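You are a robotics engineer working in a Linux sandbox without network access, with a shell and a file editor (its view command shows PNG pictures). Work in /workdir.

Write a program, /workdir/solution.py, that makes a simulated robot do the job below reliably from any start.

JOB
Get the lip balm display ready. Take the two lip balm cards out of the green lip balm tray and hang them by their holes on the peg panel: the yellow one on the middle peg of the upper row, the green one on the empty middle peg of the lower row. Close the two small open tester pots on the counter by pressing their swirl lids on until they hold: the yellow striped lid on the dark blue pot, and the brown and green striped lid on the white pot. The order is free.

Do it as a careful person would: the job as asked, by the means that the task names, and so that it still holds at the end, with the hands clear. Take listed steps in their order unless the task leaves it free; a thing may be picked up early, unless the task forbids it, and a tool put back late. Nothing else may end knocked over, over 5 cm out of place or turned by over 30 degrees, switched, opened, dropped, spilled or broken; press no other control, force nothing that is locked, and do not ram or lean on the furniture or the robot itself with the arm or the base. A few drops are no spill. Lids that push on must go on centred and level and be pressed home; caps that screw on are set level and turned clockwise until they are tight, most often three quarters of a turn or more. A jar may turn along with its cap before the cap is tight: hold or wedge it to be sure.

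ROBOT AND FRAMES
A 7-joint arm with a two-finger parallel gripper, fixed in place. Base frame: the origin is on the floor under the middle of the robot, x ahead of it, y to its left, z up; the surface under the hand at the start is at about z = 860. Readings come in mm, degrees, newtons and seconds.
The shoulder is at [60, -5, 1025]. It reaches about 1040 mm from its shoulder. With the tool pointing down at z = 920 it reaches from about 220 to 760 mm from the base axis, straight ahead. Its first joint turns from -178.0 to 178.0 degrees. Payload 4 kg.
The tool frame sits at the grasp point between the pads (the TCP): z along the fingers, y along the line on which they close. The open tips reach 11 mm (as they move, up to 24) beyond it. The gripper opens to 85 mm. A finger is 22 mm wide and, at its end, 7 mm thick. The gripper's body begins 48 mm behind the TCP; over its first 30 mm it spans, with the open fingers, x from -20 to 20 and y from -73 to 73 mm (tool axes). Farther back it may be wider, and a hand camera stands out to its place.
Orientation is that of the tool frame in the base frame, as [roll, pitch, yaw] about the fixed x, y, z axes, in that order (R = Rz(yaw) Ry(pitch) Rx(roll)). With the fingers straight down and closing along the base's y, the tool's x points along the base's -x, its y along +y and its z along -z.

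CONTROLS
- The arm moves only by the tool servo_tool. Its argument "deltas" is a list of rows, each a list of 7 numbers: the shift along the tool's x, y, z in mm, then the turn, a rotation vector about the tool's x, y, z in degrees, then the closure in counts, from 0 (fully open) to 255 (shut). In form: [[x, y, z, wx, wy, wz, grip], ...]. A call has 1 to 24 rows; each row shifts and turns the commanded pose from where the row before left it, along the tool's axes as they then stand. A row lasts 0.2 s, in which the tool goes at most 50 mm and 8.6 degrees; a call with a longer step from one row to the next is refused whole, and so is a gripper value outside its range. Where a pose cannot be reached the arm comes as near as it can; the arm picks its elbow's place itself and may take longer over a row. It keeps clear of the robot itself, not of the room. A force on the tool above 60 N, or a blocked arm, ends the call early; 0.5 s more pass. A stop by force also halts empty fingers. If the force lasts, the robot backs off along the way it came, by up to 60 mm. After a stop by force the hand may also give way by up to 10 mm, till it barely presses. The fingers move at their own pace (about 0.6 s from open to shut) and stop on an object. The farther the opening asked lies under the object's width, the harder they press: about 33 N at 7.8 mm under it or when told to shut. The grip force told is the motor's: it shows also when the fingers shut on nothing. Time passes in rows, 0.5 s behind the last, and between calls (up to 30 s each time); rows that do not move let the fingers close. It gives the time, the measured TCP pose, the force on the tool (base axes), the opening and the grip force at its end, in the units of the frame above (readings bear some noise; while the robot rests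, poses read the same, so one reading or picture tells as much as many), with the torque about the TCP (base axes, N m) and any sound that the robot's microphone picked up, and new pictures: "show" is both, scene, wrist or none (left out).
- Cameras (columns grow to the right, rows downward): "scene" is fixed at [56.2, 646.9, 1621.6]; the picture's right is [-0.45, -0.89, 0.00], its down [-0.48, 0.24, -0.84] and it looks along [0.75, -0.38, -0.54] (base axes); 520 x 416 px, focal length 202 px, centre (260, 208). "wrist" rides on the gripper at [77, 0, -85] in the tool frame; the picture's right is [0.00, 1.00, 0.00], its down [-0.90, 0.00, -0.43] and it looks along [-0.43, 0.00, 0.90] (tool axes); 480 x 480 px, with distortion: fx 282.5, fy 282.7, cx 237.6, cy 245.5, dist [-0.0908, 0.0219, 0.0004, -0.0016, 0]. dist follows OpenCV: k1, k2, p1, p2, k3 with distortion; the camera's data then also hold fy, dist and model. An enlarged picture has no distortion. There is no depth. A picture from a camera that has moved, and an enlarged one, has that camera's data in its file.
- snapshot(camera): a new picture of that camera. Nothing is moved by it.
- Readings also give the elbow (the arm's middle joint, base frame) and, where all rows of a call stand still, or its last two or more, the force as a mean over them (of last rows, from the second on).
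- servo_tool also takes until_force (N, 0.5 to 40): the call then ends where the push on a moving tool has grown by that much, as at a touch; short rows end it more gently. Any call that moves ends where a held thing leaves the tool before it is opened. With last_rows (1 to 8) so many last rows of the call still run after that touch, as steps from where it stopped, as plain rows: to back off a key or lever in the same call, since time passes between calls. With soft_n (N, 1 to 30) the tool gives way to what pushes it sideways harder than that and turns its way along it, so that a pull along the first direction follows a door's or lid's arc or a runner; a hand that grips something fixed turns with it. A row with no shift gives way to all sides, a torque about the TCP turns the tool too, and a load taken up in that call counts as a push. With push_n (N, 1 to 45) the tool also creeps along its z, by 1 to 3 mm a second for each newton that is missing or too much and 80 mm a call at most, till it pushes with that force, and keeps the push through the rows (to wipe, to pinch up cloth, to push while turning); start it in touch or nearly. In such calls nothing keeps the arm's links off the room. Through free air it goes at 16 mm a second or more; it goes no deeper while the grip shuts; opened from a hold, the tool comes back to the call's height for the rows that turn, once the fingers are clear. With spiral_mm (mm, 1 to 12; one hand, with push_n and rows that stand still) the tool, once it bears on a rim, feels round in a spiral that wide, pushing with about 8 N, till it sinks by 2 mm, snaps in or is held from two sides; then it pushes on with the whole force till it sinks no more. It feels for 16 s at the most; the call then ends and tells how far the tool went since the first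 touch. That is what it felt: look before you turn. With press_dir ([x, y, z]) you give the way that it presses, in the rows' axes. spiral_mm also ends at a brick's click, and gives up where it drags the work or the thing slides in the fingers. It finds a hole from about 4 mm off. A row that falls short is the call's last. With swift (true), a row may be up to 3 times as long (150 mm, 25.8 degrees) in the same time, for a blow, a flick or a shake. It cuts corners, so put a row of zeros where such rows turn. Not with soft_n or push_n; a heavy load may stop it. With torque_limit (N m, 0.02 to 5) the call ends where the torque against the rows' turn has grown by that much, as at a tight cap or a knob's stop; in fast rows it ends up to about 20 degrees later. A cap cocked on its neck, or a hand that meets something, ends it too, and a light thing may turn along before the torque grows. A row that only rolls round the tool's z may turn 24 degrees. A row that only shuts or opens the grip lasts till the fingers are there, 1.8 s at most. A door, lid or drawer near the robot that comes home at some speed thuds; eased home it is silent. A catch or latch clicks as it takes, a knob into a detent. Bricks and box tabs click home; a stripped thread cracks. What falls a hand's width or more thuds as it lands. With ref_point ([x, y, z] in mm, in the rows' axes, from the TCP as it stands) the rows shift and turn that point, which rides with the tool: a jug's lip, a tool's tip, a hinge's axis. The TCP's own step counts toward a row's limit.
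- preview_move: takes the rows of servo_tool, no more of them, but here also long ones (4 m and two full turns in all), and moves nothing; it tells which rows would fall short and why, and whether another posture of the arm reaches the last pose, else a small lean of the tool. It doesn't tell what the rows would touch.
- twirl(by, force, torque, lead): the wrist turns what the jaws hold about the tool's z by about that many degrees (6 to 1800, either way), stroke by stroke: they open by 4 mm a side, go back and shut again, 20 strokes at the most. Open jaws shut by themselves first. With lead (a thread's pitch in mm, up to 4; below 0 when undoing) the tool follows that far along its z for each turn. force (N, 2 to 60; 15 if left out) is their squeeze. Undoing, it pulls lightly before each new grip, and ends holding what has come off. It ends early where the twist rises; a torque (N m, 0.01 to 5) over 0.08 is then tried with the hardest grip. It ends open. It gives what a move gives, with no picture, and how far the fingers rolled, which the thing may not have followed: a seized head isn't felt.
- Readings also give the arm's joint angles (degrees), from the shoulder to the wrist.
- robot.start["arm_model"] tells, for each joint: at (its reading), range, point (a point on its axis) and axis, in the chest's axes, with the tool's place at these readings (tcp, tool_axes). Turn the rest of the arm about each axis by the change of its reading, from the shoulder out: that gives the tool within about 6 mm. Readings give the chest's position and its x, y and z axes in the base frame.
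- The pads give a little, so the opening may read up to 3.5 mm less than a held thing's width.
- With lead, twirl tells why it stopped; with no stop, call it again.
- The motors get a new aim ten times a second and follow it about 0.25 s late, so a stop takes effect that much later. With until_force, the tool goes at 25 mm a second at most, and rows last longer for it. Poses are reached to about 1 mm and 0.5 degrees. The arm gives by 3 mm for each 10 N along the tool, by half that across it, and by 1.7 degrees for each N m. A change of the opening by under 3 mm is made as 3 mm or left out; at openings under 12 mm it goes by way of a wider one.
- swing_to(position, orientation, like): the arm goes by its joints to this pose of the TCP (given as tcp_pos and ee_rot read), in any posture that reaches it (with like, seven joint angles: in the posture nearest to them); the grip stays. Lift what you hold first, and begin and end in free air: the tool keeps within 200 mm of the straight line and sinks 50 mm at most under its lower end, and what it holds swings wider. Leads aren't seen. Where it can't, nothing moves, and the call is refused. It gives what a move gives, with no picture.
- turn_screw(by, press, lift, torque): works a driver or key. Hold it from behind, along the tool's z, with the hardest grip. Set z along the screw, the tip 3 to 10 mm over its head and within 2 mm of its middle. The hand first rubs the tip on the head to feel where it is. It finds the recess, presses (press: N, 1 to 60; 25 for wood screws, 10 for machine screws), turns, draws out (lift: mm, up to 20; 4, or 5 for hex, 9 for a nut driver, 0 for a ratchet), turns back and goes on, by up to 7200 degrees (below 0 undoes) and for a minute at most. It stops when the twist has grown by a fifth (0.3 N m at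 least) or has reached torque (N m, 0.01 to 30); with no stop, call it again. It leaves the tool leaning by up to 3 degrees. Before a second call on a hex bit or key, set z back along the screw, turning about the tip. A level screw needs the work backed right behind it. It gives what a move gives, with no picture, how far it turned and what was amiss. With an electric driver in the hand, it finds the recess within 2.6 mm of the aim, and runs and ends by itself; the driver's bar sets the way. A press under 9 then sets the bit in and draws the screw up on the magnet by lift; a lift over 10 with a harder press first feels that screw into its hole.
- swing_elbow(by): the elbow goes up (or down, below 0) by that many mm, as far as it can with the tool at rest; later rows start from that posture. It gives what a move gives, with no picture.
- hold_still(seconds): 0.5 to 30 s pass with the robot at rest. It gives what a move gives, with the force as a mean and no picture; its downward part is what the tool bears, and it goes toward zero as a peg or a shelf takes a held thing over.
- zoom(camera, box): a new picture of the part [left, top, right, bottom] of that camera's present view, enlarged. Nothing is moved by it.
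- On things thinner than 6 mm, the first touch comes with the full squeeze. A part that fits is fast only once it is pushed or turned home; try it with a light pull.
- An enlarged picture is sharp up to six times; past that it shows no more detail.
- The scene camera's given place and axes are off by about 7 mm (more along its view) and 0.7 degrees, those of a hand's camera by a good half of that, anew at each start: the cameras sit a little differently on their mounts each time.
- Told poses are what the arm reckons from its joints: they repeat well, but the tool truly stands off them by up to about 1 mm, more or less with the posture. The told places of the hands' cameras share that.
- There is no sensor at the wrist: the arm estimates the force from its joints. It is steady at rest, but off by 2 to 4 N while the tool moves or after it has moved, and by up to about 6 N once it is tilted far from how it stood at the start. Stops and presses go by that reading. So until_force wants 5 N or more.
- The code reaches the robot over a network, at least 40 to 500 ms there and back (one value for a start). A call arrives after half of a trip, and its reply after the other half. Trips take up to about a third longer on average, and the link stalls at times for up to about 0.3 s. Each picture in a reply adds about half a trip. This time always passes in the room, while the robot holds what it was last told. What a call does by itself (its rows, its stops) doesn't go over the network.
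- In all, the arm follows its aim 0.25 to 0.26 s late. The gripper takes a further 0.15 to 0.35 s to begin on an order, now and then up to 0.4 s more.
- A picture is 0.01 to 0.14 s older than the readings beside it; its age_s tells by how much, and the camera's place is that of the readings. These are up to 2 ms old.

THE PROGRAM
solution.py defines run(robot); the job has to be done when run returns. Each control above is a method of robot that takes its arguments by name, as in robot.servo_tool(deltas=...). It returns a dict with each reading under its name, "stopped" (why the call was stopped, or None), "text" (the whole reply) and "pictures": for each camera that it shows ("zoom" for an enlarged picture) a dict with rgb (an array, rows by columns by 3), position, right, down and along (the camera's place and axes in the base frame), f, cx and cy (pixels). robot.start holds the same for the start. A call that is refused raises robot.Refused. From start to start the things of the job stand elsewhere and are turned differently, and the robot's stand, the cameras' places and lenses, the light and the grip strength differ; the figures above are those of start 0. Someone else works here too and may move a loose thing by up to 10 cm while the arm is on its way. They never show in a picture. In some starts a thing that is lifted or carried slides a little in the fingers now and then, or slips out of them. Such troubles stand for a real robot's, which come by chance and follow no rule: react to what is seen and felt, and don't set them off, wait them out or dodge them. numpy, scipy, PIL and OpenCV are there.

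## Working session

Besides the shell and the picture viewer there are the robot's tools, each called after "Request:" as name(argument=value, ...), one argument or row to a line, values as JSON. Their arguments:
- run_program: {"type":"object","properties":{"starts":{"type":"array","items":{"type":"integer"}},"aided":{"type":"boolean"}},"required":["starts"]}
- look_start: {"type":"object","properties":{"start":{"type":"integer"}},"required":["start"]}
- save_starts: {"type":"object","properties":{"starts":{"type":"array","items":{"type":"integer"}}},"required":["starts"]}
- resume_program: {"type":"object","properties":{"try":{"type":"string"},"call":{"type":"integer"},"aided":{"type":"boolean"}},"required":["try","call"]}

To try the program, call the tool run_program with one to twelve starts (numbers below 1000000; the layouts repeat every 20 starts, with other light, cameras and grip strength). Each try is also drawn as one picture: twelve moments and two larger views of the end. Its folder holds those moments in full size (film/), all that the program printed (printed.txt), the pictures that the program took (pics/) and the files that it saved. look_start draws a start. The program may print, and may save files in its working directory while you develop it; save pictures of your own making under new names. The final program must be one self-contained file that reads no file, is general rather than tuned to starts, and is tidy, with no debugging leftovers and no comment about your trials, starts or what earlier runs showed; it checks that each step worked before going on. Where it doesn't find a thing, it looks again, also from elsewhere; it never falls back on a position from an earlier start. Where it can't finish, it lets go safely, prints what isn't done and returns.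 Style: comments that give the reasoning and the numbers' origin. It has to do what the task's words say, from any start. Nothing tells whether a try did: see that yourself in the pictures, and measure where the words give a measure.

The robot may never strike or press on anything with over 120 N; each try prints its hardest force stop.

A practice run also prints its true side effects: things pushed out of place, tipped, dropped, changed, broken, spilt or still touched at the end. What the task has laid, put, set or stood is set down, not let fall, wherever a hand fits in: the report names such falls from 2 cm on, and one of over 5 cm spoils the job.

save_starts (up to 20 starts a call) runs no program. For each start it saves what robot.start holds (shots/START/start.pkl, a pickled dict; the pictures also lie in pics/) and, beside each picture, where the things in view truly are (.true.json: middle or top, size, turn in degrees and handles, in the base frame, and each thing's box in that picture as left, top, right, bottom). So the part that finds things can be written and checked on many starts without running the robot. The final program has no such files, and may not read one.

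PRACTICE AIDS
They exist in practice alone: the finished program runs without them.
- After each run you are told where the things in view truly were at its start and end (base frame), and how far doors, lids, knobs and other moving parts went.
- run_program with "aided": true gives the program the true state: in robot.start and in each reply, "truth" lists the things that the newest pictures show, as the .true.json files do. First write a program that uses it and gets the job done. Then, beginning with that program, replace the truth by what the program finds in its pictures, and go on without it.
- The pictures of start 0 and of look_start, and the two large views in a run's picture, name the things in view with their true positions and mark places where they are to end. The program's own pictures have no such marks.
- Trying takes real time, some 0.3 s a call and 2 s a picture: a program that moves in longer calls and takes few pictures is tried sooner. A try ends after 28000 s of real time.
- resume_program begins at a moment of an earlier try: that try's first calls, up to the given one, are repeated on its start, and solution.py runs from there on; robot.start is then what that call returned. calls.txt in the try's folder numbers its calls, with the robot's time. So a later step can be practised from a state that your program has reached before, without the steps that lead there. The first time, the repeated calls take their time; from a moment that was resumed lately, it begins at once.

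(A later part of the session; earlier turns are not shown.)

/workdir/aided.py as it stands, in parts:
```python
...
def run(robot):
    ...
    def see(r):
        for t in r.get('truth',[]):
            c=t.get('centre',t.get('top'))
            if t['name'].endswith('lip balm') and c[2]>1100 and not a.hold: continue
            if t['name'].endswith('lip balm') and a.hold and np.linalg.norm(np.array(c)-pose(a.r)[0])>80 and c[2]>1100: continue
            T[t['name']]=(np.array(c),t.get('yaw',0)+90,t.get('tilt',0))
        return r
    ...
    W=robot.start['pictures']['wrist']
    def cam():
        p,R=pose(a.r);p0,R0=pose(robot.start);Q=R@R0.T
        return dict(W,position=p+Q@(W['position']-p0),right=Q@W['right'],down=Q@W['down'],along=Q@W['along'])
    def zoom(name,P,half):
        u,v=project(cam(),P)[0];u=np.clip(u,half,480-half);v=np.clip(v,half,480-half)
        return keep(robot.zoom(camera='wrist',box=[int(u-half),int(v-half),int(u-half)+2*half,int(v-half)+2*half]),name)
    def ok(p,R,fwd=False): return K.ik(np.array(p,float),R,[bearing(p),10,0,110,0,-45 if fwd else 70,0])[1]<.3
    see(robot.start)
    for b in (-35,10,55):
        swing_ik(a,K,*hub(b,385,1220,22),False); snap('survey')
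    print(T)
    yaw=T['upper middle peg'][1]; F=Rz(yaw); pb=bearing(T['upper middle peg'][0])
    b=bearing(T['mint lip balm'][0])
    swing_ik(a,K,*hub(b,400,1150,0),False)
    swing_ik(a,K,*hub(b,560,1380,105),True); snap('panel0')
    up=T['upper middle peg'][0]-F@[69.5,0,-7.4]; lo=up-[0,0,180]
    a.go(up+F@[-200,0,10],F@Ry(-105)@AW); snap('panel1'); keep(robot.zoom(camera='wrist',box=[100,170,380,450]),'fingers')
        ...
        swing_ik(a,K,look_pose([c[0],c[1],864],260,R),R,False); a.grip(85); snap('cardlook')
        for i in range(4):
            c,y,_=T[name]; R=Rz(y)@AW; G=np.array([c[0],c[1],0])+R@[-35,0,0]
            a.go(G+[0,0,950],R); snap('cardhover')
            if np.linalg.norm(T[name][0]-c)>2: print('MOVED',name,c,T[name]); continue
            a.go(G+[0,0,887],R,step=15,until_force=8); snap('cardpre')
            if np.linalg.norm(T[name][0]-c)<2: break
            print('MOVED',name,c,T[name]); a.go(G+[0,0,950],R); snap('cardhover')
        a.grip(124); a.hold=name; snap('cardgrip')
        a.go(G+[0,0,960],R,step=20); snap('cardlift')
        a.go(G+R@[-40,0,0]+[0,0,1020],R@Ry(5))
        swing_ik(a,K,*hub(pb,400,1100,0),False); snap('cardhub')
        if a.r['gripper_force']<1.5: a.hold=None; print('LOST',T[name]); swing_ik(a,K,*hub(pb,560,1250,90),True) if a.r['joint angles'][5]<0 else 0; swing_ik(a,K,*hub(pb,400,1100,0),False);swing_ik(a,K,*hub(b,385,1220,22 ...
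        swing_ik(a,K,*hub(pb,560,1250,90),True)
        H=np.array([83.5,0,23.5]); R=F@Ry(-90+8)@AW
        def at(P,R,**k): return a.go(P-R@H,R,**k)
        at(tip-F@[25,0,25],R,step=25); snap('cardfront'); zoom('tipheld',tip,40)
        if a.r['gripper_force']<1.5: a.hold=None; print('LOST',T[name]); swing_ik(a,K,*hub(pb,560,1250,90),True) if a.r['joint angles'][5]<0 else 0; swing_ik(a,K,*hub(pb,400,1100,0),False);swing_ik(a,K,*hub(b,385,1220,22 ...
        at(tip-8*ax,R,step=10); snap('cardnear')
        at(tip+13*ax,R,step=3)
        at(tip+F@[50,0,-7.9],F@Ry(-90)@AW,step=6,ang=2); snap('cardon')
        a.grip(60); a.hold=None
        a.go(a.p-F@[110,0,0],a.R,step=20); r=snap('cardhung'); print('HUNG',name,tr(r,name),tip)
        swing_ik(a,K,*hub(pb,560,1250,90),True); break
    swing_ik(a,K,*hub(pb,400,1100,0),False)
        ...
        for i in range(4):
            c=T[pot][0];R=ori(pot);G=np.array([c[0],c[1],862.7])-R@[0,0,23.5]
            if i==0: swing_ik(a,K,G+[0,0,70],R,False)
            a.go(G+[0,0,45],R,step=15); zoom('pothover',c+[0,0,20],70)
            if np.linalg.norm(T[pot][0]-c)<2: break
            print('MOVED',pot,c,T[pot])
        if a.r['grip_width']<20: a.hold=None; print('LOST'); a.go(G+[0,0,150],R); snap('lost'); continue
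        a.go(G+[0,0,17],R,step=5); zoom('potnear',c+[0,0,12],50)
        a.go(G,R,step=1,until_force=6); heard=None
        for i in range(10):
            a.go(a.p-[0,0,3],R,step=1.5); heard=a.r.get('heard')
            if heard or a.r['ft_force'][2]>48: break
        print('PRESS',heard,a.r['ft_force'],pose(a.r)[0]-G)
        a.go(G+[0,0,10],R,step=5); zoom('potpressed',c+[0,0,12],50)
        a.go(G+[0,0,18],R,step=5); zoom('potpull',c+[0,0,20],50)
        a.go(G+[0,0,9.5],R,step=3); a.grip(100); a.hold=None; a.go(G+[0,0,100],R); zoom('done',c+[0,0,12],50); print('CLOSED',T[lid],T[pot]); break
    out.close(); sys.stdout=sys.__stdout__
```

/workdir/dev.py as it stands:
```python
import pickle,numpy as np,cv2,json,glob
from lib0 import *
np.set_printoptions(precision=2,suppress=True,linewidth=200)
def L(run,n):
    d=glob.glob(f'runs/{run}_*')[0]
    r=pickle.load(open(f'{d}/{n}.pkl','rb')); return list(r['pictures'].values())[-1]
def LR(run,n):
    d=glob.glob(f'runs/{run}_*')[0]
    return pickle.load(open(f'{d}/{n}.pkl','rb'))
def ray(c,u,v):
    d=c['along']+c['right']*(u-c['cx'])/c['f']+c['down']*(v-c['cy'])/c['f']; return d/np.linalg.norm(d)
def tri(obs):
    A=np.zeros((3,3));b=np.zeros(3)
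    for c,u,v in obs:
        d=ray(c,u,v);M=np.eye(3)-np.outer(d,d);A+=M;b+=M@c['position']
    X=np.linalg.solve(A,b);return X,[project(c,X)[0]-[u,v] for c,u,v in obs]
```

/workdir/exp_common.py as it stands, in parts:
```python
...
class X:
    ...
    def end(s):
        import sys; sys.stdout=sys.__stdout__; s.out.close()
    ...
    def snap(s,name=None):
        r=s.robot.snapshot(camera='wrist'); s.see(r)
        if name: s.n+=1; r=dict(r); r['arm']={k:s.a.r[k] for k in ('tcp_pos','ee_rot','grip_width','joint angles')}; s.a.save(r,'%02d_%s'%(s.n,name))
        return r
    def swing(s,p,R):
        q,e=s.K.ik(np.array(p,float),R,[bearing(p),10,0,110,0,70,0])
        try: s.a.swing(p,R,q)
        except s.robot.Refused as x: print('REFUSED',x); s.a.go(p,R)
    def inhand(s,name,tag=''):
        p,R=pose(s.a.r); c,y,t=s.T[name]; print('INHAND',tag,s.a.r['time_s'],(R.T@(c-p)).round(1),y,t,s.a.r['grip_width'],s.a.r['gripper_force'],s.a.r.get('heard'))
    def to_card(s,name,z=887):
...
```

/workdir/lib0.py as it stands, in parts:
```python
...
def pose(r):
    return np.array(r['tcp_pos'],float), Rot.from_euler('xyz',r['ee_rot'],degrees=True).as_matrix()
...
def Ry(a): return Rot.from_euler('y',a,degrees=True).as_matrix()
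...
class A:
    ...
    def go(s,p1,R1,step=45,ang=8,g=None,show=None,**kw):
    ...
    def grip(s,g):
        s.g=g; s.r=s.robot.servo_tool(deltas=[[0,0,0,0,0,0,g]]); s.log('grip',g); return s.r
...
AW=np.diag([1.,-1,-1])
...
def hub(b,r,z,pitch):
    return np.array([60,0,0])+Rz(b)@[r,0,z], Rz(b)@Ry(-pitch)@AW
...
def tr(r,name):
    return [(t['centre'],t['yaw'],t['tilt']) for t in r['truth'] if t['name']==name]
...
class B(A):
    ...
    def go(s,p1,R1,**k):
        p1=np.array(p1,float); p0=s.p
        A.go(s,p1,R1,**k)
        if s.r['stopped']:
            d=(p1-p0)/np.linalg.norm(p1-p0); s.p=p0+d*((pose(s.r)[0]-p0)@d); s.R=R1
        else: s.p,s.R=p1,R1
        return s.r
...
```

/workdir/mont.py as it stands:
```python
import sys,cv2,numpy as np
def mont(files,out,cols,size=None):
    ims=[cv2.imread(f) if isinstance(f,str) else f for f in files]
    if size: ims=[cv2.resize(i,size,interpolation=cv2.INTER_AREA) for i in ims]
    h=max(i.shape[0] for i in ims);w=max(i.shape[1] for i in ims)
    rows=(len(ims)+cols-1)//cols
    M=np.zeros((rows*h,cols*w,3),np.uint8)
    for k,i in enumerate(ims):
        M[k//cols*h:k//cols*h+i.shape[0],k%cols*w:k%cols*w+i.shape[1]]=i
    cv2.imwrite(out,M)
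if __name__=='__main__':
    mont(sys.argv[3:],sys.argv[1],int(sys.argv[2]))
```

Request:
run_program(
  starts=[18,3],
  aided=true,
)

```text
start 18: the program ran to its end; ended at 37 s after 21 calls; force stops 0; side effects: none; picture: runs/016_start18/film.png
truly, at the start (base frame, mm): lemon lip balm middle [649.0, 387.0, 880.0], turned -89.0 degrees; upper middle peg top [918.0, 210.0, 1360.0], turned -90.0 degrees; mint lip balm middle [649.0, 285.0, 880.0], turned -89.0 degrees; lower middle peg top [895.0, 210.0, 1180.0], turned -90.0 degrees; lemon lip balm tester middle [466.0, 361.0, 866.0], turned 179.0 degrees; mint lip balm tester middle [426.0, 95.0, 866.0], turned 44.0 degrees; price checker switch middle [506.0, -62.0, 899.0], turned to 12.0 degrees (shut -12.0, open 12.0); mint swirl lid middle [360.0, 50.0, 873.0], turned -90.0 degrees; void key middle [506.0, -140.0, 898.0], slid to -0.0 (shut 0.0, open 3.0); clear key middle [506.0, -200.0, 898.0], slid to -0.0 (shut 0.0, open 3.0)
truly, at the end (base frame, mm): lemon lip balm middle [649.0, 387.0, 880.0], turned -89.0 degrees; upper middle peg top [918.0, 210.0, 1360.0], turned -90.0 degrees; mint lip balm middle [649.0, 285.0, 880.0], turned -89.0 degrees; lower middle peg top [895.0, 210.0, 1180.0], turned -90.0 degrees; lemon lip balm tester middle [466.0, 361.0, 866.0], turned 179.0 degrees; mint lip balm tester middle [426.0, 95.0, 866.0], turned 44.0 degrees; lip balm tray middle [649.0, 280.0, 890.0], turned -90.0 degrees; top stock chest drawer middle [544.0, 340.0, 744.0], slid to 0.0 (shut 0.0, open 615.0); lemon swirl lid middle [360.0, 430.0, 873.0], turned -90.0 degrees; returns bin middle [879.0, 110.0, 902.0], turned -90.0 degrees; second stock chest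 drawer middle [544.0, 340.0, 608.0], slid to 0.0 (shut 0.0, open 615.0); mint swirl lid middle [360.0, 50.0, 873.0], turned -90.0 degrees; lemon lip balm middle [914.0, 430.0, 1127.0], turned -90.0 degrees; memo pad middle [673.0, 671.0, 926.0], turned -90.0 degrees; memo pad middle [660.0, 675.0, 926.0], turned -90.0 degrees; memo pad middle [699.0, 671.0, 926.0], turned -90.0 degrees
truly, parts that move: price checker switch turns from -12 (shut) to 12 (open) degrees: 12 at the start, 12 to 12 on the way, 12 at the end; void key slides from 0 (shut) to 3 (open) mm: -0 at the start, -0 to -0 on the way, -0 at the end; clear key slides from 0 (shut) to 3 (open) mm: -0 at the start, -0 to -0 on the way, -0 at the end; top stock chest drawer slides from 0 (shut) to 615 (open) mm: 0 at the start, 0 to 0 on the way, 0 at the end; second stock chest drawer slides from 0 (shut) to 615 (open) mm: 0 at the start, 0 to 0 on the way, 0 at the end
[('lemon lip balm', 129, 46.2, 15.7, None, None), ('mint lip balm', 134, 45.6, 20.4, None, None)]

start 3: the program ran to its end; ended at 42 s after 21 calls; force stops 0; side effects: none; picture: runs/016_start3/film.png
truly, at the start (base frame, mm): lemon lip balm middle [648.0, 337.0, 880.0], turned -89.0 degrees; upper middle peg top [918.0, 160.0, 1360.0], turned -90.0 degrees; mint lip balm middle [648.0, 235.0, 880.0], turned -89.0 degrees; lower middle peg top [895.0, 160.0, 1180.0], turned -90.0 degrees; lemon lip balm tester middle [304.0, 339.0, 866.0], turned -153.0 degrees; mint lip balm tester middle [333.0, 162.0, 866.0], turned 135.0 degrees; price checker switch middle [506.0, -112.0, 899.0], turned to 12.0 degrees (shut -12.0, open 12.0); void key middle [506.0, -190.0, 898.0], slid to -0.0 (shut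 0.0, open 3.0); clear key middle [506.0, -250.0, 898.0], slid to -0.0 (shut 0.0, open 3.0); mint swirl lid middle [360.0, 0.0, 873.0], turned -90.0 degrees; lip balm tray middle [648.0, 230.0, 890.0], turned -90.0 degrees; label printer lid middle [698.0, -450.0, 950.0], turned to -0.0 degrees (shut 0.0, open 110.0)
truly, at the end (base frame, mm): lemon lip balm middle [648.0, 337.0, 880.0], turned -89.0 degrees; upper middle peg top [918.0, 160.0, 1360.0], turned -90.0 degrees; mint lip balm middle [648.0, 235.0, 880.0], turned -89.0 degrees; lower middle peg top [895.0, 160.0, 1180.0], turned -90.0 degrees; lemon lip balm tester middle [304.0, 339.0, 866.0], turned -153.0 degrees; mint lip balm tester middle [333.0, 162.0, 866.0], turned 135.0 degrees; lip balm tray middle [648.0, 230.0, 890.0], turned -90.0 degrees; lemon swirl lid middle [360.0, 380.0, 873.0], turned -90.0 degrees; returns bin middle [878.0, 60.0, 902.0], turned -90.0 degrees; mint swirl lid middle [360.0, 0.0, 873.0], turned -90.0 degrees; lemon lip balm middle [914.0, 380.0, 1127.0], turned -90.0 degrees; memo pad middle [673.0, 621.0, 926.0], turned -90.0 degrees; memo pad middle [660.0, 625.0, 926.0], turned -90.0 degrees; memo pad middle [699.0, 621.0, 926.0], turned -90.0 degrees; memo pad middle [686.0, 625.0, 926.0], turned -90.0 degrees; memo pad box middle [673.0, 638.0, 916.0], turned -90.0 degrees
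truly, parts that move: price checker switch turns from -12 (shut) to 12 (open) degrees: 12 at the start, 12 to 12 on the way, 12 at the end; void key slides from 0 (shut) to 3 (open) mm: -0 at the start, -0 to -0 on the way, -0 at the end; clear key slides from 0 (shut) to 3 (open) mm: -0 at the start, -0 to -0 on the way, -0 at the end; label printer lid turns from 0 (shut) to 110 (open) degrees: -0 at the start, -0 to -0 on the way, -0 at the end
[('lemon lip balm', 129, 46.3, 18.7, None, None), ('mint lip balm', 134, 45.6, 18.4, None, None)]
```

```bash
cd /workdir; cat > e2.py <<'E'
def run(robot):
    x=X(robot);a=x.a
    x.swing(*hub(10,385,1220,22)); x.snap()
    for name,g in (('lemon lip balm',134),('mint lip balm',141)):
        t=0
        for att in range(4):
            G,R=x.to_card(name); a.grip(g); x.snap(); x.inhand(name,'grip')
            lost=False
            for i in range(14-t):
                t+=1
                a.go(G+[0,0,950]+R@[-25*(i%2),0,0]+[0,0,-15*(i%2)],R,step=10 if i==0 else 3); x.snap(); x.inhand(name,str(a.r['stopped'])[:30])
                if a.r['gripper_force']<1.5 or a.r['stopped']: lost=True; break
            if not lost: a.go(G+[0,0,888],R,step=10); a.grip(85); a.go(G+[0,0,950],R); break
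            x.snap()
            if x.T[name][2]>8 or t>=14: break
    x.end()
E
cat kin.py lib0.py exp_common.py e2.py > solution.py
```

```text
(no output)
```

Request:
run_program(
  starts=[3,6],
  aided=true,
)

```text
start 3: the program ran to its end; ended at 128 s after 82 calls; force stops 0; side effects: none; picture: runs/017_start3/film.png
truly, at the start (base frame, mm): lemon lip balm middle [648.0, 337.0, 880.0], turned -89.0 degrees; upper middle peg top [918.0, 160.0, 1360.0], turned -90.0 degrees; mint lip balm middle [648.0, 235.0, 880.0], turned -89.0 degrees; lower middle peg top [895.0, 160.0, 1180.0], turned -90.0 degrees; lemon lip balm tester middle [304.0, 339.0, 866.0], turned -153.0 degrees; mint lip balm tester middle [333.0, 162.0, 866.0], turned 135.0 degrees; price checker switch middle [506.0, -112.0, 899.0], turned to 12.0 degrees (shut -12.0, open 12.0); void key middle [506.0, -190.0, 898.0], slid to -0.0 (shut 0.0, open 3.0); clear key middle [506.0, -250.0, 898.0], slid to -0.0 (shut 0.0, open 3.0); mint swirl lid middle [360.0, 0.0, 873.0], turned -90.0 degrees; lip balm tray middle [648.0, 230.0, 890.0], turned -90.0 degrees; label printer lid middle [698.0, -450.0, 950.0], turned to -0.0 degrees (shut 0.0, open 110.0)
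truly, at the end (base frame, mm): lemon lip balm middle [638.0, 335.0, 880.0], turned -89.0 degrees; upper middle peg top [918.0, 160.0, 1360.0], turned -90.0 degrees; mint lip balm middle [640.0, 207.0, 880.0], turned -88.0 degrees; lower middle peg top [895.0, 160.0, 1180.0], turned -90.0 degrees; lemon lip balm tester middle [304.0, 339.0, 866.0], turned -153.0 degrees; mint lip balm tester middle [333.0, 162.0, 866.0], turned 135.0 degrees; lip balm tray middle [632.0, 233.0, 890.0], turned -90.0 degrees; lemon swirl lid middle [360.0, 380.0, 873.0], turned -90.0 degrees; returns bin middle [878.0, 60.0, 902.0], turned -90.0 degrees; mint swirl lid middle [360.0, 0.0, 873.0], turned -90.0 degrees; lemon lip balm middle [914.0, 380.0, 1127.0], turned -90.0 degrees; memo pad middle [673.0, 621.0, 926.0], turned -90.0 degrees; memo pad middle [660.0, 625.0, 926.0], turned -90.0 degrees; memo pad middle [699.0, 621.0, 926.0], turned -90.0 degrees; memo pad middle [686.0, 625.0, 926.0], turned -90.0 degrees; lemon lip balm middle [960.0, 380.0, 1127.0], turned -90.0 degrees
truly, parts that move: price checker switch turns from -12 (shut) to 12 (open) degrees: 12 at the start, 12 to 12 on the way, 12 at the end; void key slides from 0 (shut) to 3 (open) mm: -0 at the start, -0 to -0 on the way, -0 at the end; clear key slides from 0 (shut) to 3 (open) mm: -0 at the start, -0 to -0 on the way, -0 at the end; label printer lid turns from 0 (shut) to 110 (open) degrees: -0 at the start, -0 to -0 on the way, -0 at the end

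start 6: the program ran to its end; ended at 115 s after 79 calls; force stops 0; side effects: none; picture: runs/017_start6/film.png
truly, at the start (base frame, mm): lemon lip balm middle [504.0, 337.0, 880.0], turned -89.0 degrees; upper middle peg top [918.0, 160.0, 1360.0], turned -90.0 degrees; mint lip balm middle [504.0, 235.0, 880.0], turned -89.0 degrees; lower middle peg top [895.0, 160.0, 1180.0], turned -90.0 degrees; lemon lip balm tester middle [239.0, 363.0, 866.0], turned 146.0 degrees; mint lip balm tester middle [395.0, 139.0, 866.0], turned 71.0 degrees; mint swirl lid middle [360.0, 0.0, 873.0], turned -90.0 degrees; price checker switch middle [506.0, -112.0, 899.0], turned to 12.0 degrees (shut -12.0, open 12.0); void key middle [506.0, -190.0, 898.0], slid to -0.0 (shut 0.0, open 3.0); clear key middle [506.0, -250.0, 898.0], slid to -0.0 (shut 0.0, open 3.0); lip balm tray middle [504.0, 230.0, 890.0], turned -90.0 degrees
truly, at the end (base frame, mm): lemon lip balm middle [509.0, 335.0, 880.0], turned -93.0 degrees; upper middle peg top [918.0, 160.0, 1360.0], turned -90.0 degrees; mint lip balm middle [512.0, 235.0, 880.0], turned -89.0 degrees; lower middle peg top [895.0, 160.0, 1180.0], turned -90.0 degrees; lemon lip balm tester middle [239.0, 363.0, 866.0], turned 146.0 degrees; mint lip balm tester middle [395.0, 139.0, 866.0], turned 71.0 degrees; lip balm tray middle [504.0, 232.0, 890.0], turned -89.0 degrees; lemon swirl lid middle [360.0, 380.0, 873.0], turned -90.0 degrees; mint swirl lid middle [360.0, 0.0, 873.0], turned -90.0 degrees; returns bin middle [734.0, 60.0, 902.0], turned -90.0 degrees; second stock chest drawer middle [544.0, 290.0, 608.0], slid to 0.0 (shut 0.0, open 615.0); memo pad middle [660.0, 625.0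, 926.0], turned -90.0 degrees; memo pad middle [673.0, 621.0, 926.0], turned -90.0 degrees; memo pad middle [686.0, 625.0, 926.0], turned -90.0 degrees
truly, parts that move: price checker switch turns from -12 (shut) to 12 (open) degrees: 12 at the start, 12 to 12 on the way, 12 at the end; void key slides from 0 (shut) to 3 (open) mm: -0 at the start, -0 to -0 on the way, -0 at the end; clear key slides from 0 (shut) to 3 (open) mm: -0 at the start, -0 to -0 on the way, -0 at the end; second stock chest drawer slides from 0 (shut) to 615 (open) mm: 0 at the start, 0 to 0 on the way, 0 at the end; third stock chest drawer slides from 0 (shut) to 615 (open) mm: 0 at the start, 0 to 0 on the way, 0 at the end
```

```bash
cd /workdir; for s in 3 6; do echo == $s; grep INHAND runs/017_start$s/log.txt | cut -c1-120; done
```

```text
== 3
INHAND grip 21.5 [35.5  0.2  7.4] 1.0 0 46.1 18.6 None
INHAND None 24.0 [35.   0.3  9. ] 1.0 0 46.1 18.7 None
INHAND None 27.1 [35.4 -0.   7.5] 1.0 0 46.1 19.1 None
INHAND None 30.2 [34.7  0.1  8.1] 1.0 0 46.1 19.1 None
INHAND None 33.3 [35.   0.1  7.2] 1.0 0 46.1 19.3 None
INHAND None 36.4 [34.9  0.   8.4] 1.0 0 46.1 18.9 None
INHAND None 39.6 [34.7 -0.3  8.3] 1.0 0 46.1 19.2 None
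INHAND None 42.7 [35.3 -0.1  7.9] 1.0 0 46.1 19.2 None
INHAND None 45.8 [35.  -0.4  8.1] 1.0 0 46.1 18.7 None
INHAND None 48.9 [34.8 -0.1  8. ] 1.0 0 46.1 19.1 None
INHAND None 52.0 [35.4 -0.4  6.8] 1.0 0 46.1 19.2 None
INHAND None 55.2 [34.8 -0.4  8. ] 1.0 0 46.1 19.5 None
INHAND None 58.3 [35.9 -0.   8.2] 1.0 0 46.1 19.2 None
INHAND None 61.4 [35.1  0.   7.1] 1.0 0 46.1 19.0 None
INHAND None 64.5 [34.9 -0.2  8.4] 1.0 0 46.1 19.0 None
INHAND grip 79.7 [34.4  0.3  7.7] 4.0 0 43.9 24.8 None
INHAND None 82.2 [34.1  0.1  7.9] 4.0 0 43.9 24.2 None
INHAND None 85.3 [34.2 -0.3  7.2] 4.0 0 43.9 24.8 None
INHAND None 88.3 [33.6  0.1  7.7] 4.0 0 43.9 24.2 None
INHAND None 91.4 [33.8 -0.5  7.5] 4.0 0 43.9 24.7 None
INHAND None 94.5 [33.5  0.1  8.4] 4.0 0 43.9 24.7 None
INHAND None 98.4 [33.6 -0.1 11.6] 3.0 2 42.7 18.2 None
INHAND None 101.5 [33.3  1.  11.5] 3.0 2 42.7 18.5 None
INHAND None 104.6 [33.2  0.3 11.9] 3.0 2 42.7 18.9 None
INHAND None 107.7 [33.8 -0.2 11.8] 3.0 2 42.7 18.6 None
INHAND None 110.8 [33.8  0.4 11.9] 3.0 2 42.7 18.6 None
INHAND None 113.9 [33.9  0.1 12.2] 3.0 2 42.7 18.4 None
INHAND None 117.0 [33.4  0.5 11.8] 3.0 2 42.7 18.5 None
INHAND None 120.1 [33.8 -0.  12.2] 3.0 2 42.7 19.3 None
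INHAND None 123.1 [33.9  0.6 12.9] 3.0 2 42.7 18.5 None
== 6
INHAND grip 18.6 [34.9  0.1  7.2] 1.0 0 46.4 12.4 None
INHAND None 20.8 [35.4  0.5  7.8] 1.0 0 46.4 12.6 None
INHAND None 23.6 [34.6 -0.3  7. ] 1.0 0 46.4 12.1 None
INHAND None 26.5 [34.6 -0.4  7.3] 1.0 0 46.4 11.5 None
INHAND None 29.3 [35.5  0.4  7.1] 1.0 0 46.4 11.8 None
INHAND None 32.1 [34.9 -0.2  7.1] 1.0 0 46.4 11.9 None
INHAND None 35.0 [35.4 -0.2  7. ] 1.0 0 46.4 13.0 None
INHAND None 37.8 [34.8  0.7  8. ] 1.0 0 46.4 12.2 None
INHAND None 40.7 [35.1  0.7  6.8] 1.0 0 46.4 11.7 None
INHAND None 43.5 [34.7  0.2  7.6] 1.0 0 46.4 11.6 None
INHAND None 46.4 [35.1 -0.   7.5] 1.0 0 46.4 11.9 None
INHAND None 49.2 [35.3  0.7  7.8] 1.0 0 46.4 11.8 None
INHAND None 52.0 [34.7  0.3  7.7] 1.0 0 46.4 12.0 None
INHAND None 54.9 [35.5  0.4  7.2] 1.0 0 46.4 11.9 None
INHAND None 57.7 [35.1  0.3  7.5] 1.0 0 46.4 11.9 None
INHAND grip 70.2 [35.8  0.2  7.9] 2.0 0 45.1 15.4 None
INHAND None 73.1 [38.  -0.2  9.2] 2.0 2 44.1 11.7 None
INHAND None 76.0 [38.7  0.5  8.2] 2.0 3 44.1 11.9 None
INHAND None 78.8 [38.9  0.2  8.9] 2.0 3 44.1 11.7 None
INHAND None 81.7 [38.5  0.1  8.2] 2.0 3 44.1 11.7 None
INHAND None 84.5 [40.4  0.5  9.8] 1.0 5 42.4 8.6 None
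INHAND None 87.3 [40.6  0.7  9.5] 1.0 5 42.4 9.4 None
INHAND None 90.2 [41.4  1.1  9.2] 1.0 5 42.4 9.4 None
INHAND None 93.0 [40.8  0.6  9.4] 1.0 5 42.4 9.3 None
INHAND None 95.9 [41.   1.   9.4] 1.0 5 42.4 9.3 None
INHAND None 98.7 [40.8  1.   9.5] 1.0 5 42.4 9.0 None
INHAND None 101.5 [40.8  0.3  9.7] 1.0 5 42.4 9.1 None
INHAND None 104.4 [40.7  0.9  9.5] 1.0 5 42.4 8.8 None
INHAND None 107.2 [40.9  0.3  9.8] 1.0 5 42.4 9.1 None
INHAND None 110.1 [41.2  0.7  9. ] 1.0 5 42.4 9.0 None
```

```bash
cd /workdir; sed -n '/INHAND None 64.5/,/INHAND None 82.2/p' runs/017_start3/log.txt | cut -c1-170; cat > e1.py <<'E'
def run(robot):
    x=X(robot);a=x.a
    x.swing(*hub(10,385,1220,22)); x.snap()
    res=[]
    for name,F in (('lemon lip balm',27),('mint lip balm',31)):
        G,R=x.to_card(name); g=132; a.grip(g)
        while a.r['gripper_force']<F-2 and g<200:
            g+=9; a.grip(g); res.append((g,a.r['grip_width'],a.r['gripper_force'],a.r.get('heard')))
        r=robot.hold_still(seconds=3); res.append((name,g,r['grip_width'],r['gripper_force'],r.get('heard'),a.r.get('heard')))
        a.grip(85); a.go(G+[0,0,950],R)
    x.end(); print(res)
E
cat kin.py lib0.py exp_common.py e1.py > solution.py
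```

```text
INHAND None 64.5 [34.9 -0.2  8.4] 1.0 0 46.1 19.0 None
go [613.  336.4 888. ] -> [613.6, 336.4, 887.8] [-179.9, -0.2, 1.2] F [0.4, -0.9, 1.4] w 45.6 t 66.8  
grip 85 -> [613.5, 336.3, 887.8] [-179.9, -0.2, 1.2] F [0.3, -1.1, 1.5] w 56.4 t 68.1  
go [613.  336.4 950. ] -> [613.2, 336.0, 951.0] [-179.9, -0.2, 1.2] F [1.0, -0.5, 0.3] w 56.4 t 69.2  
go [613.  234.4 950. ] -> [613.3, 234.5, 950.4] [-179.7, -0.2, 1.2] F [0.7, -1.4, 0.9] w 56.4 t 70.6  
grip 85 -> [613.4, 234.5, 950.4] [-179.9, -0.2, 1.2] F [0.8, -1.9, 1.0] w 56.4 t 71.5  
go [606.1 205.6 950. ] -> [606.0, 205.1, 950.7] [-179.9, -0.1, 3.7] F [1.5, -0.6, 1.1] w 56.4 t 73.0  
grip 85 -> [606.0, 205.4, 950.5] [-179.9, -0.1, 4.2] F [1.3, -0.3, 1.1] w 56.4 t 73.9  
go [606.1 205.6 887. ] -> [606.5, 205.5, 886.9] [-179.9, -0.1, 4.2] F [-0.3, -1.1, 1.5] w 56.4 t 77.5  
grip 141 -> [606.7, 205.8, 887.6] [-179.9, -0.1, 4.2] F [-0.4, -1.2, 1.9] w 43.9 t 79.7  
INHAND grip 79.7 [34.4  0.3  7.7] 4.0 0 43.9 24.8 None
go [606.1 205.6 950. ] -> [606.0, 205.6, 950.8] [-179.9, -0.1, 4.2] F [0.8, -0.8, 1.0] w 43.9 t 82.2  
INHAND None 82.2 [34.1  0.1  7.9] 4.0 0 43.9 24.2 None
```

Request:
run_program(
  starts=[2],
  aided=true,
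)

```text
start 2: the program ran to its end; ended at 48 s after 29 calls; force stops 0; side effects: balm broken; balm broken; picture: runs/018_start2/film.png
truly, at the start (base frame, mm): lemon lip balm middle [635.0, -158.0, 880.0], turned -134.0 degrees; upper middle peg top [727.0, -501.0, 1360.0], turned -135.0 degrees; mint lip balm middle [563.0, -231.0, 880.0], turned -134.0 degrees; lower middle peg top [711.0, -484.0, 1180.0], turned -135.0 degrees; lemon lip balm tester middle [343.0, -37.0, 866.0], turned -135.0 degrees; mint lip balm tester middle [404.0, -175.0, 866.0], turned 22.0 degrees; lemon swirl lid middle [488.0, 49.0, 873.0], turned -135.0 degrees; mint swirl lid middle [219.0, -219.0, 873.0], turned -135.0 degrees; lip balm tray middle [559.0, -234.0, 890.0], turned -135.0 degrees
truly, at the end (base frame, mm): lemon lip balm middle [635.0, -158.0, 880.0], turned -134.0 degrees; upper middle peg top [727.0, -501.0, 1360.0], turned -135.0 degrees; mint lip balm middle [563.0, -231.0, 880.0], turned -134.0 degrees; lower middle peg top [711.0, -484.0, 1180.0], turned -135.0 degrees; lemon lip balm tester middle [343.0, -37.0, 866.0], turned -135.0 degrees; mint lip balm tester middle [404.0, -175.0, 866.0], turned 22.0 degrees; lip balm tray middle [559.0, -234.0, 890.0], turned -135.0 degrees; lemon swirl lid middle [488.0, 49.0, 873.0], turned -135.0 degrees; mint swirl lid middle [219.0, -219.0, 873.0], turned -135.0 degrees; returns bin middle [602.0, -517.0, 902.0], turned -135.0 degrees; price checker switch middle [243.0, -402.0, 899.0], turned to 12.0 degrees (shut -12.0, open 12.0); lemon lip balm middle [880.0, -342.0, 1127.0], turned -135.0 degrees; memo pad box middle [891.0, 11.0, 916.0], turned -135.0 degrees; void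 key middle [188.0, -457.0, 898.0], slid to -0.0 (shut 0.0, open 3.0); lemon lip balm middle [912.0, -375.0, 1127.0], turned -135.0 degrees
truly, parts that move: price checker switch turns from -12 (shut) to 12 (open) degrees: 12 at the start, 12 to 12 on the way, 12 at the end; void key slides from 0 (shut) to 3 (open) mm: -0 at the start, -0 to -0 on the way, -0 at the end
[(141, 44.0, 22.6, None), (150, 42.5, 24.6, 'crack'), (159, 39.6, 23.8, None), (168, 37.6, 32.7, None), ('lemon lip balm', 168, 37.6, 32.8, None, None), (141, 43.6, 17.0, 'crack'), (150, 41.1, 23.2, None), (159, 39.6, 25.8, None), (168, 36.7, 30.3, None), ('mint lip balm', 168, 36.7, 24.0, None, None)]
```

```bash
cd /workdir; grep -n -B1 -A3 -E " 15[45]\.[0-9] s" runs/015_start1/calls.txt | head -20; grep -n -A1 -B4 "INHAND potnear 154.9" runs/015_start1/log.txt | cut -c1-140
```

```text
97-97 152.8 s zoom
98:98 154.9 s servo_tool
99:99 155.2 s zoom
100-100 157.9 s servo_tool
101-101 159.1 s servo_tool
102-102 160.3 s servo_tool
106-posture [41.2, 6.6, 2.9, 117.6, -0.5, 55.7, -38.1]
107-go [301.  195.  931.2] -> [300.8, 195.4, 930.8] [180.0, 0.1, 0.0] F [0.2, -0.2, 0.3] w 32.5 t 152.4  
108-INHAND pothover 152.4 [ 0.2  0.4 12.8] 0.0 0 32.5 23.0
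109-go [301.  195.  903.2] -> [300.6, 194.8, 902.8] [180.0, 0.0, 0.0] F [-0.3, 0.2, 1.3] w 32.5 t 154.9  
110:INHAND potnear 154.9 [ 0.4 -0.2 12.8] 0.0 0 32.5 23.0
111-go [301.  195.  886.2] -> [300.7, 194.9, 896.4] [180.0, 0.0, 0.0] F [-0.2, 0.4, 1.0] w 32.5 t 157.9 stopped in row 8: the force on the t
```

```bash
cd /workdir; cat > e3.py <<'E'
def run(robot):
    a=B(robot); R=AW
    def pot():
        r=robot.snapshot(camera='wrist'); return tr(r,'lemon lip balm tester')[0][0][:2], tr(r,'lemon swirl lid')[0][0]
    import io,sys,contextlib
    res=[]
    with contextlib.redirect_stdout(io.StringIO()):
        a.g=255
        for d in ((1.5,0),(-1.5,0),(0,1.5),(0,-1.5),(2.2,0),(-2.2,0),(0,2.2),(0,-2.2)):
            c=np.array(pot()[0]); G=np.r_[c+d,886.2]
            a.go(G+[0,0,25],R); a.go(G+[0,0,17],R,step=5); p0=pose(a.r)[0]
            a.go(G,R,step=1,until_force=5); p=pose(a.r)[0]; res.append((d,c,(p0-G)[:2].round(1),round(p[2]-886.2,1),(p[:2]-c).round(1),a.r['ft_force']))
            a.go(G+[0,0,25],R)
        for d in ((3.5,0),(0,-3.5),(-2.5,2.5),(5,0)):
            c=np.array(pot()[0]); G=np.r_[c+d,886.2]
            a.go(G+[0,0,25],R); a.go(G+[0,0,15],R,step=5)
            t=a.r['time_s']
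            r=robot.servo_tool(deltas=[[0,0,0,0,0,0,255]]*4,push_n=9,spiral_mm=5); a.r=r; a.p,_=pose(r)
            res.append((d,c,(a.p-np.r_[c,886.2]).round(1),r['ft_force'],round(r['time_s']-t,1),r['stopped'],r.get('heard'),[l for l in r['text'].split('\n') if 'spiral' in l or 'touch' in l],pot()))
            a.go(G+[0,0,25],R)
    for x in res: print(*x)
E
cat kin.py lib0.py e3.py > solution.py
```

```text
(no output)
```

Request:
resume_program(
  try="015_start1",
  call=98,
  aided=true,
)

```text
start 1: the program ran to its end; ended at 289 s after 64 calls; force stops 0; side effects: tester/cap is still touched; picture: runs/019_start1/film.png
truly, at the start (base frame, mm): lemon lip balm middle [435.0, 337.0, 880.0], turned -89.0 degrees; upper middle peg top [868.0, 160.0, 1360.0], turned -90.0 degrees; mint lip balm middle [435.0, 235.0, 880.0], turned -89.0 degrees; lower middle peg top [845.0, 160.0, 1180.0], turned -90.0 degrees; lemon lip balm tester middle [301.0, 195.0, 866.0], turned -24.0 degrees; mint lip balm tester middle [259.0, 38.0, 866.0], turned -40.0 degrees; price checker switch middle [456.0, -112.0, 899.0], turned to 12.0 degrees (shut -12.0, open 12.0); mint swirl lid middle [310.0, 0.0, 873.0], turned -90.0 degrees; void key middle [456.0, -190.0, 898.0], slid to -0.0 (shut 0.0, open 3.0); clear key middle [456.0, -250.0, 898.0], slid to -0.0 (shut 0.0, open 3.0); lip balm tray middle [435.0, 230.0, 890.0], turned -90.0 degrees; returns bin middle [665.0, 60.0, 902.0], turned -90.0 degrees
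truly, at the end (base frame, mm): lemon lip balm middle [838.0, 160.0, 1307.0], turned -90.0 degrees; upper middle peg top [868.0, 160.0, 1360.0], turned -90.0 degrees; mint lip balm middle [837.0, 160.0, 1127.0], turned -90.0 degrees; lower middle peg top [845.0, 160.0, 1180.0], turned -90.0 degrees; lemon lip balm tester middle [291.0, 179.0, 866.0], turned -24.0 degrees; mint lip balm tester middle [259.0, 38.0, 866.0], turned -40.0 degrees; lemon swirl lid middle [298.0, 183.0, 895.0], turned -90.0 degrees; lip balm tray middle [435.0, 230.0, 890.0], turned -90.0 degrees; mint swirl lid middle [310.0, 0.0, 873.0], turned -90.0 degrees; top stock chest drawer middle [494.0, 290.0, 744.0], slid to 0.0 (shut 0.0, open 615.0); price checker switch middle [456.0, -112.0, 899.0], turned to 12.0 degrees (shut -12.0, open 12.0); second stock chest drawer middle [494.0, 290.0, 608.0], slid to 0.0 (shut 0.0, open 615.0); returns bin middle [665.0, 60.0, 902.0], turned -90.0 degrees; void key middle [456.0, -190.0, 898.0], slid to -0.0 (shut 0.0, open 3.0)
truly, parts that move: price checker switch turns from -12 (shut) to 12 (open) degrees: 12 at the start, 12 to 12 on the way, 12 at the end; void key slides from 0 (shut) to 3 (open) mm: -0 at the start, -0 to -0 on the way, -0 at the end; clear key slides from 0 (shut) to 3 (open) mm: -0 at the start, -0 to -0 on the way, -0 at the end; print key slides from 0 (shut) to 3 (open) mm: -0 at the start, -0 to -0 on the way, -0 at the end; label printer lid turns from 0 (shut) to 110 (open) degrees: -0 at the start, -0 to -0 on the way, -0 at the end; top stock chest drawer slides from 0 (shut) to 615 (open) mm: 0 at the start, 0 to 0 on the way, 0 at the end; second stock chest drawer slides from 0 (shut) to 615 (open) mm: 0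 at the start, 0 to 0 on the way, 0 at the end; third stock chest drawer slides from 0 (shut) to 615 (open) mm: 0 at the start, 0 to 0 on the way, 0 at the end
(1.5, 0) [301. 195.] [ 0.3 -0.2] 13.0 [ 1.7 -0.5] [-0.3, 0.8, 1.3]
(-1.5, 0) [301. 195.] [ 0.  -0.3] 12.9 [-1.3 -0.1] [-0.6, 0.6, 0.7]
(0, 1.5) [301. 195.] [ 0.4 -0.3] 12.9 [0.6 1. ] [0.6, 0.6, 0.4]
(0, -1.5) [301. 195.] [0.2 0. ] 13.2 [ 0.2 -1.5] [0.4, 1.1, 1.1]
(2.2, 0) [301. 195.] [ 0.2 -0.1] 13.0 [ 2.1 -0.1] [-0.3, 0.3, 0.8]
(-2.2, 0) [301. 195.] [0.1 0.1] 13.1 [-1.8 -0.1] [-0.2, 0.4, 1.4]
(0, 2.2) [301. 195.] [ 0.7 -0.3] 13.0 [0.2 2.4] [0.9, 0.4, 1.3]
(0, -2.2) [301. 195.] [0.1 0.3] 13.0 [ 0.  -2.1] [0.2, 0.4, 0.7]
(3.5, 0) [301. 195.] [ 2.  -5.  12.8] [1.2, -0.7, 6.5] 17.4 None None ['the tool went since the first touch: [-2.1, -4.8, -0.1]'] ([298.0, 191.0], [303.0, 190.0, 886.0])
(0, -3.5) [298. 191.] [-4.  -8.2 12.8] [1.4, -0.9, 8.2] 17.2 None None ['the tool went since the first touch: [-2.6, -4.2, 0.0]'] ([296.0, 188.0], [294.0, 183.0, 886.0])
(-2.5, 2.5) [296. 188.] [-5.5 -3.  13. ] [2.3, 1.0, 10.0] 17.2 None None ['the tool went since the first touch: [-1.9, -4.8, -0.1]'] ([295.0, 184.0], [290.0, 185.0, 886.0])
(5, 0) [294. 183.] [-0.8 -5.8 12.8] [2.2, 0.3, 7.7] 17.2 None None ['the tool went since the first touch: [-3.6, -4.7, -0.1]'] ([292.0, 180.0], [293.0, 178.0, 886.0])
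```

```bash
cd /workdir; python3 - <<'E'
from dev import *
from mont import mont
import glob
ims=[]
for s,which in ((2,1),(6,0)):
  fs=sorted(glob.glob(f'runs/015_start{s}/*.pkl'))
  for key in ('lookz_.*tester','lookz_.*lid','lidpre','pothover','potnear'):
    import re
    m=[f for f in fs if re.search(key,f)]
    f=m[-1] if which else m[0]
    n=f.split('/')[-1][:-4]
    r=pickle.load(open(f,'rb')); c=list(r['pictures'].values())[-1]; im=c['rgb'][:,:,::-1].copy(); cv2.putText(im,n[:14],(5,25),0,.8,(0,0,255),2); ims.append(im)
mont(ims,'v/a.png',5,(340,340))
E
```

```text
(no output)
```

View /workdir/v/a.png

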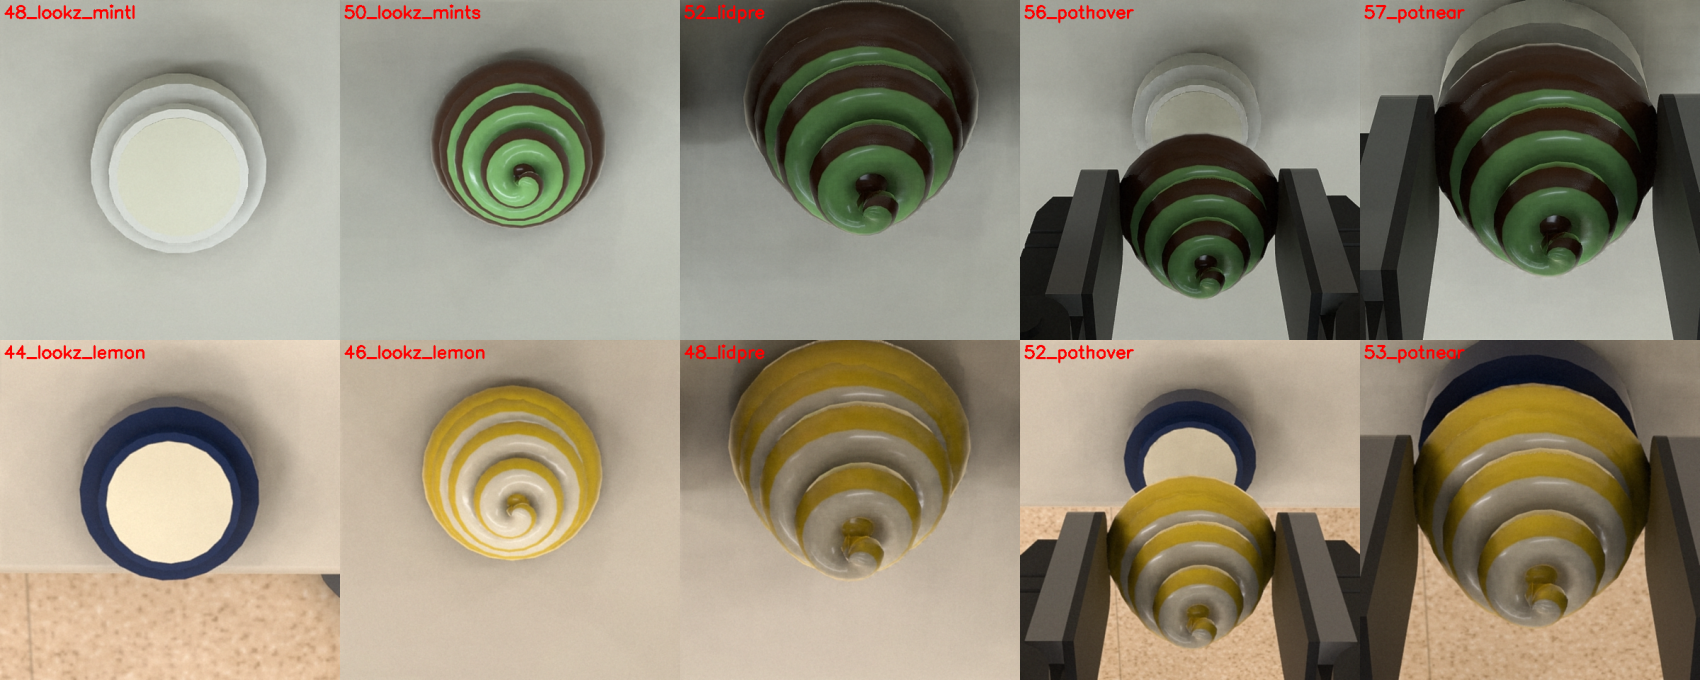

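```bash
cd /workdir; python3 - <<'E'
s=open('aided.py').read()
s=s.replace("a.grip(124); a.hold=name; snap('cardgrip')","a.grip(130); tight(); a.hold=name; snap('cardgrip')")
s=s.replace("    see(robot.start)\n","""    def tight():
        while 1.5<a.r['gripper_force']<12 and a.g<165: a.grip(a.g+9); print('TIGHT',a.g,a.r['gripper_force'],a.r.get('heard'))
    see(robot.start)
""")
s=s.replace("a.go(G+[0,0,960],R,step=20); snap('cardlift')","a.go(G+[0,0,960],R,step=20); tight(); snap('cardlift')")
s=s.replace("a.go(G+R@[-40,0,0]+[0,0,1020],R@Ry(5))","if a.r['gripper_force']>1.5: a.go(G+R@[-40,0,0]+[0,0,1020],R@Ry(5)); tight()")
s=s.replace("False); snap('cardhub')","False); tight(); snap('cardhub')")
s=s.replace("        H=np.array([83.5,0,23.5]);","        tight(); H=np.array([83.5,0,23.5]);")
s=s.replace("snap('cardfront');","tight(); snap('cardfront');")
s=s.replace("""        a.go(G,R,step=1,until_force=6); heard=None
""","""        heard=None
        for d in [(0,0)]+[(1.2*np.cos(t),1.2*np.sin(t)) for t in np.arange(6)*np.pi/3]+[(2.2*np.cos(t),2.2*np.sin(t)) for t in np.arange(12)*np.pi/6]:
            a.go(G+[*d,17],R); a.go(G+[*d,6],R,step=1.5,until_force=5); h=pose(a.r)[0]-G; print('TAP',np.round(d,1),h.round(1))
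            if h[2]<11.8: break
            a.go(a.p+[0,0,4],R)
""")
s=s.replace("a.r['ft_force'][2]>48","a.r['ft_force'][2]>44")
open('aided.py','w').write(s)
E
cat kin.py lib0.py aided.py > solution.py
```

```text
(no output)
```

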